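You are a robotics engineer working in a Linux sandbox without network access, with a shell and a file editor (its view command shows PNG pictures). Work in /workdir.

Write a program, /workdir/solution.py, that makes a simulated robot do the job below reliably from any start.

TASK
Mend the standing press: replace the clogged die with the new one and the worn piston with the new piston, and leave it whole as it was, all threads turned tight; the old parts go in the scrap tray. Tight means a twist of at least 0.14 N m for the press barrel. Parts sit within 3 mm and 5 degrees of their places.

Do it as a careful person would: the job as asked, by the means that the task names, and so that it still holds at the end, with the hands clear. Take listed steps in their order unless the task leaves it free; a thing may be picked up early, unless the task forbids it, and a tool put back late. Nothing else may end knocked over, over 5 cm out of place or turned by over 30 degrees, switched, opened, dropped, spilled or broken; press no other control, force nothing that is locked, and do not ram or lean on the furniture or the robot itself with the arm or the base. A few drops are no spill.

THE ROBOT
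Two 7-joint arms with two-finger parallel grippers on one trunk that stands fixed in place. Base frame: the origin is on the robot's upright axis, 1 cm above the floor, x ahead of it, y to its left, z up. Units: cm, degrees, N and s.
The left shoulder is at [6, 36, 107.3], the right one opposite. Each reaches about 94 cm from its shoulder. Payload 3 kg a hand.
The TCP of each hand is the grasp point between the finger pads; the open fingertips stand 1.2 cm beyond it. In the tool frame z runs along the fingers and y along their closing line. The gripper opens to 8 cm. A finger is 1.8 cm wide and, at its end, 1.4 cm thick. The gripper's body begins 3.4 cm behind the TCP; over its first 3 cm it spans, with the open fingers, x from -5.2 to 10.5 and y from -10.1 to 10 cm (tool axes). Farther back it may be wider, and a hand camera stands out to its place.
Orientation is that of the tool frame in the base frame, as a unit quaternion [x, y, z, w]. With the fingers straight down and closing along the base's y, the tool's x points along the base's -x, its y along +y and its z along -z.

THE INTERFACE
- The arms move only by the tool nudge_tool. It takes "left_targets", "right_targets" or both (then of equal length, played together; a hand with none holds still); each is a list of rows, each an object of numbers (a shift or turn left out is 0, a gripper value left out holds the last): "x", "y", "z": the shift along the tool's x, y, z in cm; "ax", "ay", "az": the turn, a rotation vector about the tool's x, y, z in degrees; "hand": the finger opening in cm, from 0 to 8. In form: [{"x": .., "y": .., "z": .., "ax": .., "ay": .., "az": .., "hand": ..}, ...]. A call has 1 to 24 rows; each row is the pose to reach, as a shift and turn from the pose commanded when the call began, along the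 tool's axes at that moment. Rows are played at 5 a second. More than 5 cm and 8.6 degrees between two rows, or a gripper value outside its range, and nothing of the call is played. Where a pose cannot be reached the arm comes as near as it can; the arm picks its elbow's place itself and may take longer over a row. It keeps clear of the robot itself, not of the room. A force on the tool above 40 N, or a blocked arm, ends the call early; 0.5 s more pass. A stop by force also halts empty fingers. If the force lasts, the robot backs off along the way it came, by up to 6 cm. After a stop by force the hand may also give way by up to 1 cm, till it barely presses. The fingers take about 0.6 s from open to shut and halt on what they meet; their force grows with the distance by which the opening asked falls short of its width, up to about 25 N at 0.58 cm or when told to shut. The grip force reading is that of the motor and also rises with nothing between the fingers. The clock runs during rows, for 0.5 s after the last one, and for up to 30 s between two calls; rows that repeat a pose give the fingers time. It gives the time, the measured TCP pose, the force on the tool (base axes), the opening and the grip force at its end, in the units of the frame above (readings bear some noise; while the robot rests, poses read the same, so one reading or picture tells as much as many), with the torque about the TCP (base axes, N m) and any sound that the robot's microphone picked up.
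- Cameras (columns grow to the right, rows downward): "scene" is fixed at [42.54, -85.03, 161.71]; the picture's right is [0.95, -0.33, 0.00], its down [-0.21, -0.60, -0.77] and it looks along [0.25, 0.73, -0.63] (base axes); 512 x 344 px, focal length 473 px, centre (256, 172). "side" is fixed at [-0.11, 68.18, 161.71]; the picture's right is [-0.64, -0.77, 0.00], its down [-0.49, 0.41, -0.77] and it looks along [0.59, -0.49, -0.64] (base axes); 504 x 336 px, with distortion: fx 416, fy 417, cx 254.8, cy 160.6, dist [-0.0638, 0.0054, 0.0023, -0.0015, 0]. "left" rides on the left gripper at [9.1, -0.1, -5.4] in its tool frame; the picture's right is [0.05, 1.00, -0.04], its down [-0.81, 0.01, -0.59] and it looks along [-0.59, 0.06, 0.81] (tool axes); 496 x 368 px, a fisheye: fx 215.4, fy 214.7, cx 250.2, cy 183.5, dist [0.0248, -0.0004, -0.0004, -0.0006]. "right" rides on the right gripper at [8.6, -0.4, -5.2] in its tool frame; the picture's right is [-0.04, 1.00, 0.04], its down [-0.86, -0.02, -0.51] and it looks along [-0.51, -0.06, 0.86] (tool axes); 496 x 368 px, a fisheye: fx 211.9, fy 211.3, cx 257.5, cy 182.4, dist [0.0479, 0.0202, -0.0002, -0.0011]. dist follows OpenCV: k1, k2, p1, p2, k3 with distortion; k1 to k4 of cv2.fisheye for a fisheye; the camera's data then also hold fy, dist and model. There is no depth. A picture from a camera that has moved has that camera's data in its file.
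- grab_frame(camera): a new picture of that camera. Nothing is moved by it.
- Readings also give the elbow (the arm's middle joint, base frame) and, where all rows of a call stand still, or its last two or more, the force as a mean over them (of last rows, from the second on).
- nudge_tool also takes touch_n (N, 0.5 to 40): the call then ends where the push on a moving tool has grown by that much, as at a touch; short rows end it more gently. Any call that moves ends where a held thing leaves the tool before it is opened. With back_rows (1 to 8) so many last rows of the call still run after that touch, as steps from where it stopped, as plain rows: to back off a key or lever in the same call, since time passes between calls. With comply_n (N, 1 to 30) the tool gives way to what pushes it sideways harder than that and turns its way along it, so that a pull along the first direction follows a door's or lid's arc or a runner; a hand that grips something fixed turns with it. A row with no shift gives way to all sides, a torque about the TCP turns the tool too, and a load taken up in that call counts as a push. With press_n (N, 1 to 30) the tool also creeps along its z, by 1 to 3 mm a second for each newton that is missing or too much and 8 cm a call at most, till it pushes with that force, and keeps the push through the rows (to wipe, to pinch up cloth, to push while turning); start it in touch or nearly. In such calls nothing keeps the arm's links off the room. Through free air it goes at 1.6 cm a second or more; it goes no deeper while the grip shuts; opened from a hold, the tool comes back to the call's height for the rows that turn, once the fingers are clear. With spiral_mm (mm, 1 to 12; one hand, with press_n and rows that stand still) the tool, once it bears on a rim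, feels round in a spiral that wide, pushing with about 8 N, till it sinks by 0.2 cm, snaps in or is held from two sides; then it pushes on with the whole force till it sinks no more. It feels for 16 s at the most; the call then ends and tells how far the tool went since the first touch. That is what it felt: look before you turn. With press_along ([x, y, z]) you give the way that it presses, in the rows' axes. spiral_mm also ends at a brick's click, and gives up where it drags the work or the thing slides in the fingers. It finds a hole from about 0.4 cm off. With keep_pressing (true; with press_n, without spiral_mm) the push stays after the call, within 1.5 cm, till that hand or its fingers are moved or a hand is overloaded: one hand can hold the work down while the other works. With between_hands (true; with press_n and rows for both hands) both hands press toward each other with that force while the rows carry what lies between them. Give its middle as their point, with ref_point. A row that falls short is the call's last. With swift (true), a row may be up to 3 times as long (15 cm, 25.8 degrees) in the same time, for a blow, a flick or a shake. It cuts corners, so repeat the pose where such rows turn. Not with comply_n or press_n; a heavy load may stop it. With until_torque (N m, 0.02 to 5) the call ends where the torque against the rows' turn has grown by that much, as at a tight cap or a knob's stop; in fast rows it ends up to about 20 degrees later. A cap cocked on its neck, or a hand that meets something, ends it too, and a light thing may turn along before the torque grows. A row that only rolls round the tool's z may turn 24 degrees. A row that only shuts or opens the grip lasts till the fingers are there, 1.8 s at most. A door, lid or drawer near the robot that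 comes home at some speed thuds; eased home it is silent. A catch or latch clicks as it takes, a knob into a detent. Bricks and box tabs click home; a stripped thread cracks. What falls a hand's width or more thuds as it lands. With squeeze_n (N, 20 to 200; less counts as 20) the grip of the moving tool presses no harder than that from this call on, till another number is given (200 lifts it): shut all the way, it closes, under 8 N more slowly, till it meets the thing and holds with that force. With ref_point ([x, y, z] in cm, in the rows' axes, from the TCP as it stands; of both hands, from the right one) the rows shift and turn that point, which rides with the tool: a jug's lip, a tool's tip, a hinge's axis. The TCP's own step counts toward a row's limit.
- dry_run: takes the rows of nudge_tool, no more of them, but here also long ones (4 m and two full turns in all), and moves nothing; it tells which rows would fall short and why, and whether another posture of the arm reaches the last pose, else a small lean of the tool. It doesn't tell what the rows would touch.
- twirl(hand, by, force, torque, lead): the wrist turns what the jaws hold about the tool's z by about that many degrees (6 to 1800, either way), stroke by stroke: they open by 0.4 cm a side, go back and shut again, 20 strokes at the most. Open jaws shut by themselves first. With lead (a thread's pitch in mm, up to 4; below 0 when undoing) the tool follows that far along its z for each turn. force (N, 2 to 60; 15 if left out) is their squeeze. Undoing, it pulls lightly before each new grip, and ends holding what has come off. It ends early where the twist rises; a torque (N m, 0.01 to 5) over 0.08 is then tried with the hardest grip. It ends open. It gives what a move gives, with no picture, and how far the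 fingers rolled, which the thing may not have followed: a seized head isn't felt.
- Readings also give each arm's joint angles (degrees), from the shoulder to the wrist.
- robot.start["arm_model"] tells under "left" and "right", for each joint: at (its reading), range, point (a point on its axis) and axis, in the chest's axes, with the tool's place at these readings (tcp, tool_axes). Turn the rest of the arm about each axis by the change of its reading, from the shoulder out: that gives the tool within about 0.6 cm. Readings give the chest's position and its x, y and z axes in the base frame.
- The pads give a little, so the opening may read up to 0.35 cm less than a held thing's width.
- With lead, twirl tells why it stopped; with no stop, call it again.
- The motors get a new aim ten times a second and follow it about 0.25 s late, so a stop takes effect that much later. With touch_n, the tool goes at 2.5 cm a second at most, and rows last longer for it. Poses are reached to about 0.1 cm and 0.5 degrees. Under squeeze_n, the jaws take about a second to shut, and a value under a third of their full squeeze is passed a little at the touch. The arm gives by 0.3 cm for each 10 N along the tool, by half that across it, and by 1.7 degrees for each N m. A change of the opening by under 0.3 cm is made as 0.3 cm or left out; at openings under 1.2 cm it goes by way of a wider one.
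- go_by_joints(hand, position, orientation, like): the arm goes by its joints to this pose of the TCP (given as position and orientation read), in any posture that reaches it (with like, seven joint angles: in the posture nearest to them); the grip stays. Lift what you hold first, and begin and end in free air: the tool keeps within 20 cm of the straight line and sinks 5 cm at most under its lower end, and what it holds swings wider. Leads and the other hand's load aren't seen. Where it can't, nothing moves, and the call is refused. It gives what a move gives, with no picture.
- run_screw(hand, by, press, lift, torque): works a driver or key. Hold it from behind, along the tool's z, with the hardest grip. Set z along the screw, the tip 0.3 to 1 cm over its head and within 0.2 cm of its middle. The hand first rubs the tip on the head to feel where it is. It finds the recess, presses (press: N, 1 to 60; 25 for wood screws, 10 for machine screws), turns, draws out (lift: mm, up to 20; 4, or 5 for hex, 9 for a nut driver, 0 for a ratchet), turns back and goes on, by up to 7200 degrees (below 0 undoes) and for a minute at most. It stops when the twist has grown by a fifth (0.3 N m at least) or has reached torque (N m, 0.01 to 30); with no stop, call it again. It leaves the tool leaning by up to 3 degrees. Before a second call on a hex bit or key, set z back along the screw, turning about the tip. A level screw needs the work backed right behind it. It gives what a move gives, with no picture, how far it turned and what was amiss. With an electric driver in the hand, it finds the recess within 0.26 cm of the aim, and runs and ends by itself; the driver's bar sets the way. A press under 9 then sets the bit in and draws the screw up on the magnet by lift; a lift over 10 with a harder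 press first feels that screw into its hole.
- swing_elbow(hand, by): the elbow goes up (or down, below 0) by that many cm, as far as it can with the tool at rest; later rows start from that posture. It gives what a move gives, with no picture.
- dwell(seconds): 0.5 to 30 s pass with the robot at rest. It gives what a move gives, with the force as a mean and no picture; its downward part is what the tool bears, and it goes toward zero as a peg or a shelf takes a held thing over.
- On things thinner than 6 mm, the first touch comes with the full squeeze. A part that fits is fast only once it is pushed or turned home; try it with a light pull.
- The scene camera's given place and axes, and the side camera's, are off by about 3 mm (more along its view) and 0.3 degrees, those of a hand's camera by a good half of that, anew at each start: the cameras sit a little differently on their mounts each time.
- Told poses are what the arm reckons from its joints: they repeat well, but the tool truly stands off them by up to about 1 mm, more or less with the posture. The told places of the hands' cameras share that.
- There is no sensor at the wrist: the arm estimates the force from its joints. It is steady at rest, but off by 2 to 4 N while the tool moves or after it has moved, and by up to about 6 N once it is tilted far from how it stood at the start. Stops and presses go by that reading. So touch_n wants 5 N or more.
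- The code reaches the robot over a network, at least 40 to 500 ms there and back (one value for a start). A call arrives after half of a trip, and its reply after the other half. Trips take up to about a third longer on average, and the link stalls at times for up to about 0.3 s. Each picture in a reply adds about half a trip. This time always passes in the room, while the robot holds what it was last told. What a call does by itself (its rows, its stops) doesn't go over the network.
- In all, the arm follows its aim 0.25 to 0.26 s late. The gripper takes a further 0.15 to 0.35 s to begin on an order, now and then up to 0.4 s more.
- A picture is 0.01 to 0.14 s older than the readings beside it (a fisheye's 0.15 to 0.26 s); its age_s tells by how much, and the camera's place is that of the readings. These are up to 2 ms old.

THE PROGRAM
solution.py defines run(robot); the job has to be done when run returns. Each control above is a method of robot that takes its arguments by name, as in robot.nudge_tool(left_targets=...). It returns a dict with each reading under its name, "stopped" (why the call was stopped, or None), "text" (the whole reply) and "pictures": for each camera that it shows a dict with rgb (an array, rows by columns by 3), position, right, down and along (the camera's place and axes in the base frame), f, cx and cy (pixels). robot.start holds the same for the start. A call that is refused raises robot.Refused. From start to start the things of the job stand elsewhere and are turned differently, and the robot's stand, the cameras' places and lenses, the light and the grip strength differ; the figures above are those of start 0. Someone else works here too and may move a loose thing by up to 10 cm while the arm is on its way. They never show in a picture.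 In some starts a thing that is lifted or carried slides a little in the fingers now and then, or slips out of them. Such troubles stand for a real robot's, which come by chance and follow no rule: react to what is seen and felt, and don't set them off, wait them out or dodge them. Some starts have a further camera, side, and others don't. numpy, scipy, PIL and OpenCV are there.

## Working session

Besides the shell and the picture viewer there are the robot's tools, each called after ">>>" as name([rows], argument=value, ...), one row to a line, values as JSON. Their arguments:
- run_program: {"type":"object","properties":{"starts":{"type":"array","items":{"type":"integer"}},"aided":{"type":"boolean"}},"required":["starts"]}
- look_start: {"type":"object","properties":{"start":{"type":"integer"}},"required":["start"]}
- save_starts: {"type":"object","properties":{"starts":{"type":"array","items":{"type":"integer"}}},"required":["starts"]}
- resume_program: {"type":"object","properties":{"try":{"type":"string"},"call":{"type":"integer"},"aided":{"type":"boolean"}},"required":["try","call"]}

Start 0 reads:
clock: 0.0
left_position: [48.98, 30.18, 109.7]
left_orientation: [0.0, 1.0, 0.0, 0.0]
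left_force: [-0.1, 0.0, 0.0]
left_moment: [-0.01, 0.0, -0.01]
left_gripper_width: 8.0
left_finger_force: 0.0
left_joint angles: [3.0, -21.0, 4.3, 136.8, 1.7, 64.1, 6.3]
left_elbow: [2.41, 35.61, 139.81]
right_position: [51.36, -11.71, 105.06]
right_orientation: [0.0, 1.0, 0.0, 0.0]
right_force: [0.0, 0.0, 0.0]
right_moment: [0.0, 0.0, -0.01]
right_gripper_width: 8.0
right_finger_force: 0.1
right_joint angles: [23.3, -4.4, 4.8, 126.9, 0.4, 57.5, 27.9]
right_elbow: [11.0, -33.11, 139.39]
chest position: [-0.0, 0.01, 107.3]
chest axes: [[1.0, -0.0002, 0.0], [0.0002, 1.0, 0.0], [0.0, 0.0, 1.0]]
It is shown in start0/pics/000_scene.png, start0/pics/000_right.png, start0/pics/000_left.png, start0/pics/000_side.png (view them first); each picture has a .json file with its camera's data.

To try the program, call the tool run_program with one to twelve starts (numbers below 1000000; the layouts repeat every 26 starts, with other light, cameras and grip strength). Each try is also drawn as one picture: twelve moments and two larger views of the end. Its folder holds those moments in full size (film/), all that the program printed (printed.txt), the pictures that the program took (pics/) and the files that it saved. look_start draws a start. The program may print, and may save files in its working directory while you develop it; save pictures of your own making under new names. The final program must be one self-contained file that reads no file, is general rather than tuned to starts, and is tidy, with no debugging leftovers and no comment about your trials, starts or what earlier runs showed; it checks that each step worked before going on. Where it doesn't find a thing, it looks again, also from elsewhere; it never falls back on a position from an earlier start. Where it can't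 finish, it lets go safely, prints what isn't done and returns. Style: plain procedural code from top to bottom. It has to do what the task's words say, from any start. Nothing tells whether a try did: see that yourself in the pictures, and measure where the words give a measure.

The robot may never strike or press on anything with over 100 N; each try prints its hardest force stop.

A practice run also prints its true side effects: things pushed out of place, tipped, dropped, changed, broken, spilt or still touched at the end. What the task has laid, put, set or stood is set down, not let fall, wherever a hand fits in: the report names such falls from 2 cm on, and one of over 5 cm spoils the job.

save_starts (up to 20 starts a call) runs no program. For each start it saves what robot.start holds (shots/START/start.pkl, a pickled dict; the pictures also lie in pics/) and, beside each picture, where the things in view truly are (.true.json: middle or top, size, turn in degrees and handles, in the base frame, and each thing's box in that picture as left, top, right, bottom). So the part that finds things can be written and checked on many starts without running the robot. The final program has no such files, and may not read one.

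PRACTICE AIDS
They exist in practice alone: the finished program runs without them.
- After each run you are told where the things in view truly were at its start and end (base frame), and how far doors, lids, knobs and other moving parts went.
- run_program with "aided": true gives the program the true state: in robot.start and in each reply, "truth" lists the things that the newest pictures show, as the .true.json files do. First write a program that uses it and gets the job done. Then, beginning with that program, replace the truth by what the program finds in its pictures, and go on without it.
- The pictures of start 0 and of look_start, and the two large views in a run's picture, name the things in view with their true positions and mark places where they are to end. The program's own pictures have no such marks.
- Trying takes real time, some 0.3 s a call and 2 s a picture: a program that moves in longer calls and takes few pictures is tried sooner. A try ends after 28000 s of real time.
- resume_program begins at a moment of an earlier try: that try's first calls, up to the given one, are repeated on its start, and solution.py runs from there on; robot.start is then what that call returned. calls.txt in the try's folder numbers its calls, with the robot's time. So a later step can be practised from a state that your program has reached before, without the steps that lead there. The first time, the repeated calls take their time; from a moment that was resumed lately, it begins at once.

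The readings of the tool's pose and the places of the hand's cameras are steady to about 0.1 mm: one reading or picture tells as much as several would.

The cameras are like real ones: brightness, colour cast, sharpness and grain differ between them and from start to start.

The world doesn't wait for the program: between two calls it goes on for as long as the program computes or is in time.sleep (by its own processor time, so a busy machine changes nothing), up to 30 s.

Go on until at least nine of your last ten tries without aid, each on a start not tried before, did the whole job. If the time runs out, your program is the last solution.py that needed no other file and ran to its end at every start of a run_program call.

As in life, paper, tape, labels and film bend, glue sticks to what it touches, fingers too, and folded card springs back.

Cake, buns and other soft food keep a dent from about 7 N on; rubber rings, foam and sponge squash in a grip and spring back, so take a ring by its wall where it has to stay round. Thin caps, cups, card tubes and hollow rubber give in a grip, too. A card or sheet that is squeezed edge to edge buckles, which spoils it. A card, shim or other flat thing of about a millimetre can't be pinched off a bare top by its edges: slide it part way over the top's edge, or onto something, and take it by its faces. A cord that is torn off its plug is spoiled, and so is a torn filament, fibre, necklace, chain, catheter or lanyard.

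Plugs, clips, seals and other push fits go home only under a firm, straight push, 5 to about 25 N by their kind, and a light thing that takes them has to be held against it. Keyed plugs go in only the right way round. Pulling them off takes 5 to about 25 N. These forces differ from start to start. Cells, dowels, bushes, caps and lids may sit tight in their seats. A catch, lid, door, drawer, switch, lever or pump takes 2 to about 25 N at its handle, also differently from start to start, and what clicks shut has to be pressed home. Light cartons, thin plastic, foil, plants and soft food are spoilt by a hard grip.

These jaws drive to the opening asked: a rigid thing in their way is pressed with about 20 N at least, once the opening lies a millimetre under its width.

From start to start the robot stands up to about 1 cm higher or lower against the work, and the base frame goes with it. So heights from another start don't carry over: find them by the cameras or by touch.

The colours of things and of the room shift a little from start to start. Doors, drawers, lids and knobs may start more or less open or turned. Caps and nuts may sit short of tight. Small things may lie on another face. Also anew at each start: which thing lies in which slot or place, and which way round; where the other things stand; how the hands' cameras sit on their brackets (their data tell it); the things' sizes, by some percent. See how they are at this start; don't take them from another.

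```bash
cd /workdir; ls -laR . | head -50; cat start0/pics/*.json; nproc; free -g; python3 -c "import cv2, scipy, numpy; print(cv2.__version__, scipy.__version__, numpy.__version__)"; pip list 2>/dev/null
```

```text
.:
total 16
drwxr-xr-x  4 agent agent 4096 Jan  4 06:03 .
drwxr-xr-x 22 root  root  4096 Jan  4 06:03 ..
drwxr-xr-x  2 agent agent 4096 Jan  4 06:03 pics
drwxr-xr-x  3 agent agent 4096 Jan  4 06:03 start0

./pics:
total 8
drwxr-xr-x 2 agent agent 4096 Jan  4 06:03 .
drwxr-xr-x 4 agent agent 4096 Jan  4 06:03 ..

./start0:
total 12
drwxr-xr-x 3 agent agent 4096 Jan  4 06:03 .
drwxr-xr-x 4 agent agent 4096 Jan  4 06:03 ..
drwxr-xr-x 2 agent agent 4096 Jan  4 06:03 pics

./start0/pics:
total 1072
drwxr-xr-x 2 agent agent   4096 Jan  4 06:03 .
drwxr-xr-x 3 agent agent   4096 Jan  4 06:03 ..
-rw-r--r-- 1 agent agent    272 Jan  1  1970 000_left.json
-rw-r--r-- 1 agent agent 231964 Jan  1  1970 000_left.png
-rw-r--r-- 1 agent agent    273 Jan  1  1970 000_right.json
-rw-r--r-- 1 agent agent 286348 Jan  1  1970 000_right.png
-rw-r--r-- 1 agent agent    197 Jan  1  1970 000_scene.json
-rw-r--r-- 1 agent agent 277710 Jan  1  1970 000_scene.png
-rw-r--r-- 1 agent agent    276 Jan  1  1970 000_side.json
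-rw-r--r-- 1 agent agent 274387 Jan  1  1970 000_side.png
{"position": [39.91, 30.15, 115.09], "right": [-0.0479, 0.9979, 0.043], "down": [0.808, 0.0134, 0.5891], "along": [0.5873, 0.0629, -0.8069], "f": 215.4, "cx": 250.2, "cy": 183.5, "fy": 214.7, "dist": [0.0248, -0.0004, -0.0004, -0.0006], "model": "fisheye", "age_s": 0.225}{"position": [42.76, -12.12, 110.3], "right": [0.0447, 0.9981, -0.0415], "down": [0.8575, -0.017, 0.5143], "along": [0.5126, -0.0586, -0.8566], "f": 211.9, "cx": 257.5, "cy": 182.4, "fy": 211.3, "dist": [0.0479, 0.0202, -0.0002, -0.0011], "model": "fisheye", "age_s": 0.23}{"position": [42.54, -85.03, 161.71], "right": [0.9453, -0.3262, 0.0], "down": [-0.2063, -0.5979, -0.7746], "along": [0.2527, 0.7322, -0.6325], "f": 472.6, "cx": 256.0, "cy": 172.0, "age_s": 0.038}{"position": [-0.11, 68.18, 161.71], "right": [-0.6395, -0.7688, 0.0], "down": [-0.4909, 0.4084, -0.7696], "along": [0.5916, -0.4921, -0.6386], "f": 416.0, "cx": 254.8, "cy": 160.6, "fy": 417.0, "dist": [-0.0638, 0.0054, 0.0023, -0.0015, 0], "model": "radial", "age_s": 0.051}2
               total        used        free      shared  buff/cache   available
Mem:               3           0           3           0           0           3
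Swap:              0           0           0
4.12.0 1.16.1 2.3.5
```

View /workdir/start0/pics/000_scene.png

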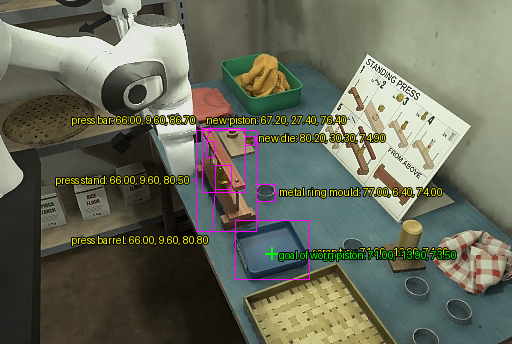

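View /workdir/start0/pics/000_right.png

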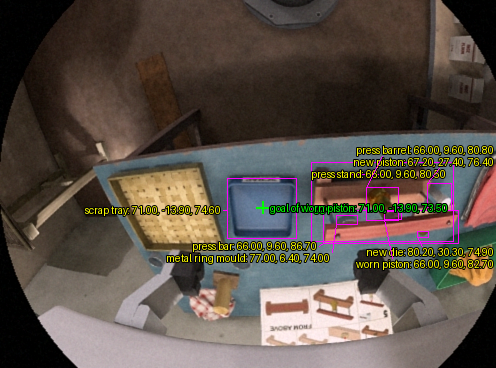

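View /workdir/start0/pics/000_left.png

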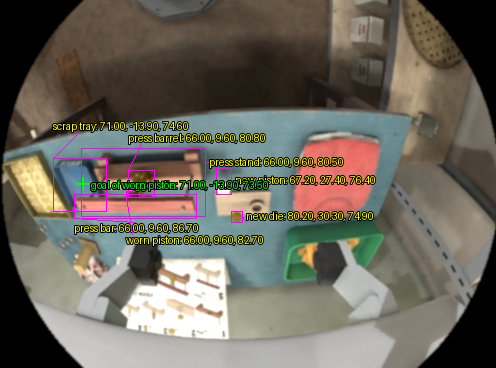

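View /workdir/start0/pics/000_side.png

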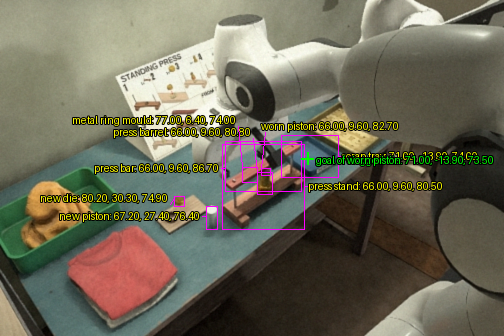

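>>> save_starts(starts=[0,1,2,3,4,5,6,7,8,9,10,11,12])

```text
shots/0: start.pkl, pics/000_scene.true.json, pics/000_right.true.json, pics/000_left.true.json, pics/000_side.true.json
shots/1: start.pkl, pics/000_scene.true.json, pics/000_right.true.json, pics/000_left.true.json, pics/000_side.true.json
shots/2: start.pkl, pics/000_scene.true.json, pics/000_right.true.json, pics/000_left.true.json, pics/000_side.true.json
shots/3: start.pkl, pics/000_scene.true.json, pics/000_right.true.json, pics/000_left.true.json, pics/000_side.true.json
shots/4: start.pkl, pics/000_scene.true.json, pics/000_right.true.json, pics/000_left.true.json, pics/000_side.true.json
shots/5: start.pkl, pics/000_scene.true.json, pics/000_right.true.json, pics/000_left.true.json, pics/000_side.true.json
shots/6: start.pkl, pics/000_scene.true.json, pics/000_right.true.json, pics/000_left.true.json, pics/000_side.true.json
shots/7: start.pkl, pics/000_scene.true.json, pics/000_right.true.json, pics/000_left.true.json, pics/000_side.true.json
shots/8: start.pkl, pics/000_scene.true.json, pics/000_right.true.json, pics/000_left.true.json, pics/000_side.true.json
shots/9: start.pkl, pics/000_scene.true.json, pics/000_right.true.json, pics/000_left.true.json, pics/000_side.true.json
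shots/10: start.pkl, pics/000_scene.true.json, pics/000_right.true.json, pics/000_left.true.json, pics/000_side.true.json
shots/11: start.pkl, pics/000_scene.true.json, pics/000_right.true.json, pics/000_left.true.json, pics/000_side.true.json
shots/12: start.pkl, pics/000_scene.true.json, pics/000_right.true.json, pics/000_left.true.json, pics/000_side.true.json
```

```bash
cd /workdir; ls -R shots/0; cat shots/0/pics/000_scene.true.json; echo; cat shots/0/pics/000_right.true.json; echo; python3 -c "
import pickle
s=pickle.load(open('shots/0/start.pkl','rb'))
for k,v in s.items():
    if k=='pictures':
        for c,p in v.items(): print(c,{a:(b if a!='rgb' else b.shape) for a,b in p.items()})
    else: print(k,':',v)
"
```

```text
shots/0:
pics
start.pkl

shots/0/pics:
000_left.json
000_left.png
000_left.true.json
000_right.json
000_right.png
000_right.true.json
000_scene.json
000_scene.png
000_scene.true.json
000_side.json
000_side.png
000_side.true.json
{"time_s": 0.0, "things": [{"name": "press stand", "centre": [66.0, 9.6, 80.5], "size": [26.2, 8.7, 15.0], "yaw": -87.0, "tilt": 0, "foot_top_z": [73.0, 88.0], "box": [196, 130, 256, 231]}, {"name": "new die", "centre": [80.2, 30.3, 74.9], "size": [2.9, 2.9, 1.4], "yaw": -109.0, "tilt": 0, "foot_top_z": [74.2, 75.6], "box": [245, 136, 254, 145]}, {"name": "new piston", "centre": [67.2, 27.4, 76.4], "size": [2.9, 2.9, 6.8], "yaw": -162.0, "tilt": 0, "foot_top_z": [73.0, 79.8], "box": [206, 141, 214, 157]}, {"name": "press bar", "centre": [66.0, 9.6, 86.7], "size": [26.2, 2.9, 1.4], "yaw": -87.0, "tilt": 0, "foot_top_z": [86.1, 87.4], "box": [202, 128, 245, 192]}, {"name": "press barrel", "centre": [66.0, 9.6, 80.8], "size": [4.4, 4.4, 6.6], "yaw": -87.0, "tilt": 0, "foot_top_z": [77.5, 84.1], "box": [215, 165, 231, 189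]}, {"name": "worn piston", "centre": [66.0, 9.6, 82.7], "size": [2.9, 2.9, 6.8], "yaw": -87.0, "tilt": 0, "foot_top_z": [79.3, 86.1]}, {"name": "scrap tray", "top": [71.0, -13.9, 73.5], "size": [12.1, 13.4], "yaw": -90.0}, {"name": "scrap tray", "centre": [71.0, -13.9, 74.6], "size": [13.5, 14.9, 3.0], "yaw": -90.0, "tilt": 0, "foot_top_z": [73.0, 76.1], "box": [235, 220, 309, 279]}, {"name": "metal ring mould", "centre": [77.0, 6.4, 74.0], "size": [5.2, 5.2, 1.9], "yaw": -95.0, "tilt": 0, "foot_top_z": [73.0, 74.9], "box": [256, 184, 275, 201]}]}
{"time_s": 0.0, "things": [{"name": "press stand", "centre": [66.0, 9.6, 80.5], "size": [26.2, 8.7, 15.0], "yaw": -87.0, "tilt": 0, "foot_top_z": [73.0, 88.0], "box": [311, 162, 453, 241]}, {"name": "new die", "centre": [80.2, 30.3, 74.9], "size": [2.9, 2.9, 1.4], "yaw": -109.0, "tilt": 0, "foot_top_z": [74.2, 75.6], "box": [417, 231, 428, 237]}, {"name": "new piston", "centre": [67.2, 27.4, 76.4], "size": [2.9, 2.9, 6.8], "yaw": -162.0, "tilt": 0, "foot_top_z": [73.0, 79.8], "box": [427, 183, 451, 210]}, {"name": "press bar", "centre": [66.0, 9.6, 86.7], "size": [26.2, 2.9, 1.4], "yaw": -87.0, "tilt": 0, "foot_top_z": [86.1, 87.4], "box": [323, 210, 458, 243]}, {"name": "press barrel", "centre": [66.0, 9.6, 80.8], "size": [4.4, 4.4, 6.6], "yaw": -87.0, "tilt": 0, "foot_top_z": [77.5, 84.1], "box": [366, 187, 398, 220]}, {"name": "worn piston", "centre": [66.0, 9.6, 82.7], "size": [2.9, 2.9, 6.8], "yaw": -87.0, "tilt": 0, "foot_top_z": [79.3, 86.1], "box": [384, 211, 401, 219]}, {"name": "scrap tray", "top": [71.0, -13.9, 73.5], "size": [12.1, 13.4], "yaw": -90.0}, {"name": "scrap tray", "centre": [71.0, -13.9, 74.6], "size": [13.5, 14.9, 3.0], "yaw": -90.0, "tilt": 0, "foot_top_z": [73.0, 76.1], "box": [227, 178, 296, 238]},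 {"name": "metal ring mould", "centre": [77.0, 6.4, 74.0], "size": [5.2, 5.2, 1.9], "yaw": -95.0, "tilt": 0, "foot_top_z": [73.0, 74.9], "box": [336, 215, 357, 224]}]}
stopped : None
text : clock: 0.0
left_position: [48.98, 30.18, 109.7]
left_orientation: [0.0, 1.0, 0.0, 0.0]
left_force: [-0.1, 0.0, 0.0]
left_moment: [-0.01, 0.0, -0.01]
left_gripper_width: 8.0
left_finger_force: 0.0
left_joint angles: [3.0, -21.0, 4.3, 136.8, 1.7, 64.1, 6.3]
left_elbow: [2.41, 35.61, 139.81]
right_position: [51.36, -11.71, 105.06]
right_orientation: [0.0, 1.0, 0.0, 0.0]
right_force: [0.0, 0.0, 0.0]
right_moment: [0.0, 0.0, -0.01]
right_gripper_width: 8.0
right_finger_force: 0.1
right_joint angles: [23.3, -4.4, 4.8, 126.9, 0.4, 57.5, 27.9]
right_elbow: [11.0, -33.11, 139.39]
chest position: [-0.0, 0.01, 107.3]
chest axes: [[1.0, -0.0002, 0.0], [0.0002, 1.0, 0.0], [0.0, 0.0, 1.0]]
clock : 0.0
left_position : [48.98, 30.18, 109.7]
left_orientation : [0.0, 1.0, 0.0, 0.0]
left_force : [-0.1, 0.0, 0.0]
left_moment : [-0.01, 0.0, -0.01]
left_gripper_width : 8.0
left_finger_force : 0.0
left_joint angles : [3.0, -21.0, 4.3, 136.8, 1.7, 64.1, 6.3]
left_elbow : [2.41, 35.61, 139.81]
right_position : [51.36, -11.71, 105.06]
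right_orientation : [0.0, 1.0, 0.0, 0.0]
right_force : [0.0, 0.0, 0.0]
right_moment : [0.0, 0.0, -0.01]
right_gripper_width : 8.0
right_finger_force : 0.1
right_joint angles : [23.3, -4.4, 4.8, 126.9, 0.4, 57.5, 27.9]
right_elbow : [11.0, -33.11, 139.39]
chest position : [-0.0, 0.01, 107.3]
chest axes : [[1.0, -0.0002, 0.0], [0.0002, 1.0, 0.0], [0.0, 0.0, 1.0]]
scene {'position': array([ 42.54, -85.03, 161.71]), 'right': array([ 0.9453, -0.3262,  0.    ]), 'down': array([-0.2063, -0.5979, -0.7746]), 'along': array([ 0.2527,  0.7322, -0.6325]), 'f': 472.6, 'cx': 256.0, 'cy': 172.0, 'age_s': 0.038, 'rgb': (344, 512, 3)}
right {'position': array([ 42.76, -12.12, 110.3 ]), 'right': array([ 0.0447,  0.9981, -0.0415]), 'down': array([ 0.8575, -0.017 ,  0.5143]), 'along': array([ 0.5126, -0.0586, -0.8566]), 'f': 211.9, 'cx': 257.5, 'cy': 182.4, 'fy': 211.3, 'dist': array([ 0.0479,  0.0202, -0.0002, -0.0011]), 'model': 'fisheye', 'age_s': 0.23, 'rgb': (368, 496, 3)}
left {'position': array([ 39.91,  30.15, 115.09]), 'right': array([-0.0479,  0.9979,  0.043 ]), 'down': array([0.808 , 0.0134, 0.5891]), 'along': array([ 0.5873,  0.0629, -0.8069]), 'f': 215.4, 'cx': 250.2, 'cy': 183.5, 'fy': 214.7, 'dist': array([ 0.0248, -0.0004, -0.0004, -0.0006]), 'model': 'fisheye', 'age_s': 0.225, 'rgb': (368, 496, 3)}
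side {'position': array([-1.1000e-01,  6.8180e+01,  1.6171e+02]), 'right': array([-0.6395, -0.7688,  0.    ]), 'down': array([-0.4909,  0.4084, -0.7696]), 'along': array([ 0.5916, -0.4921, -0.6386]), 'f': 416.0, 'cx': 254.8, 'cy': 160.6, 'fy': 417.0, 'dist': array([-0.0638,  0.0054,  0.0023, -0.0015,  0.    ]), 'model': 'radial', 'age_s': 0.051, 'rgb': (336, 504, 3)}
arm_model : {'left': {'at': [3.01, -20.96, 4.31, 136.81, 1.72, 64.14, 6.29], 'range': [[-164.0, 164.0], [-99.0, 99.0], [-164.0, 164.0], [6.0, 174.0], [-164.0, 164.0], [-33.0, 179.0], [-209.0, 119.0]], 'point': [[6.0, 36.0, 0.0], [6.0, 36.0, 0.0], [-5.29, 36.59, 29.51], [2.35, 35.57, 32.45], [40.24, 31.15, 23.1], [40.24, 31.15, 23.1], [48.98, 30.18, 12.4]], 'axis': [[0.0, 0.0, -1.0], [0.0525, 0.9986, 0.0], [0.3572, -0.0188, -0.9338], [0.1225, 0.9921, 0.0269], [-0.8942, 0.0986, 0.4367], [0.1095, 0.994, -0.0001], [0.0006, 0.0, 1.0]], 'slides': [False, False, False, False, False, False, False], 'tcp': [48.97, 30.18, 2.4], 'tool_axes': [[-1.0, -0.0001, 0.0006], [-0.0001, 1.0, 0.0], [-0.0006, 0.0, -1.0]]}, 'right': {'at': [23.33, -4.38, 4.76, 126.87, 0.4, 57.47, 27.89], 'range': [[-164.0, 164.0], [-99.0, 99.0], [-164.0, 164.0], [6.0, 174.0], [-164.0, 164.0], [-33.0, 179.0], [-209.0, 119.0]], 'point': [[6.0, -36.0, 0.0], [6.0, -36.0, 0.0], [3.78, -36.96, 31.51], [11.04, -33.08, 32.14], [43.56, -15.83, 18.46], [43.56, -15.83, 18.46], [51.35, -11.71, 7.77]], 'axis': [[0.0, 0.0, 1.0], [-0.3961, 0.9182, 0.0], [-0.0702, -0.0303, 0.9971], [-0.4707, 0.8823, -0.0063], [0.7457, 0.394, -0.5372], [-0.4674, 0.884, -0.0005], [0.0008, -0.0001, -1.0]], 'slides': [False, False, False, False, False, False, False], 'tcp': [51.36, -11.71, -2.23], 'tool_axes': [[-1.0, 0.0004, -0.0008], [0.0004, 1.0, -0.0001], [0.0008, -0.0001, -1.0]]}}
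```

>>> save_starts(starts=[13,14,15,16,17,18,19,20,21,22,23,24,25])

```text
shots/13: start.pkl, pics/000_scene.true.json, pics/000_right.true.json, pics/000_left.true.json, pics/000_side.true.json
shots/14: start.pkl, pics/000_scene.true.json, pics/000_right.true.json, pics/000_left.true.json, pics/000_side.true.json
shots/15: start.pkl, pics/000_scene.true.json, pics/000_right.true.json, pics/000_left.true.json, pics/000_side.true.json
shots/16: start.pkl, pics/000_scene.true.json, pics/000_right.true.json, pics/000_left.true.json, pics/000_side.true.json
shots/17: start.pkl, pics/000_scene.true.json, pics/000_right.true.json, pics/000_left.true.json, pics/000_side.true.json
shots/18: start.pkl, pics/000_scene.true.json, pics/000_right.true.json, pics/000_left.true.json, pics/000_side.true.json
shots/19: start.pkl, pics/000_scene.true.json, pics/000_right.true.json, pics/000_left.true.json, pics/000_side.true.json
shots/20: start.pkl, pics/000_scene.true.json, pics/000_right.true.json, pics/000_left.true.json, pics/000_side.true.json
shots/21: start.pkl, pics/000_scene.true.json, pics/000_right.true.json, pics/000_left.true.json, pics/000_side.true.json
shots/22: start.pkl, pics/000_scene.true.json, pics/000_right.true.json, pics/000_left.true.json, pics/000_side.true.json
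shots/23: start.pkl, pics/000_scene.true.json, pics/000_right.true.json, pics/000_left.true.json, pics/000_side.true.json
shots/24: start.pkl, pics/000_scene.true.json, pics/000_right.true.json, pics/000_left.true.json, pics/000_side.true.json
shots/25: start.pkl, pics/000_scene.true.json, pics/000_right.true.json, pics/000_left.true.json, pics/000_side.true.json
```

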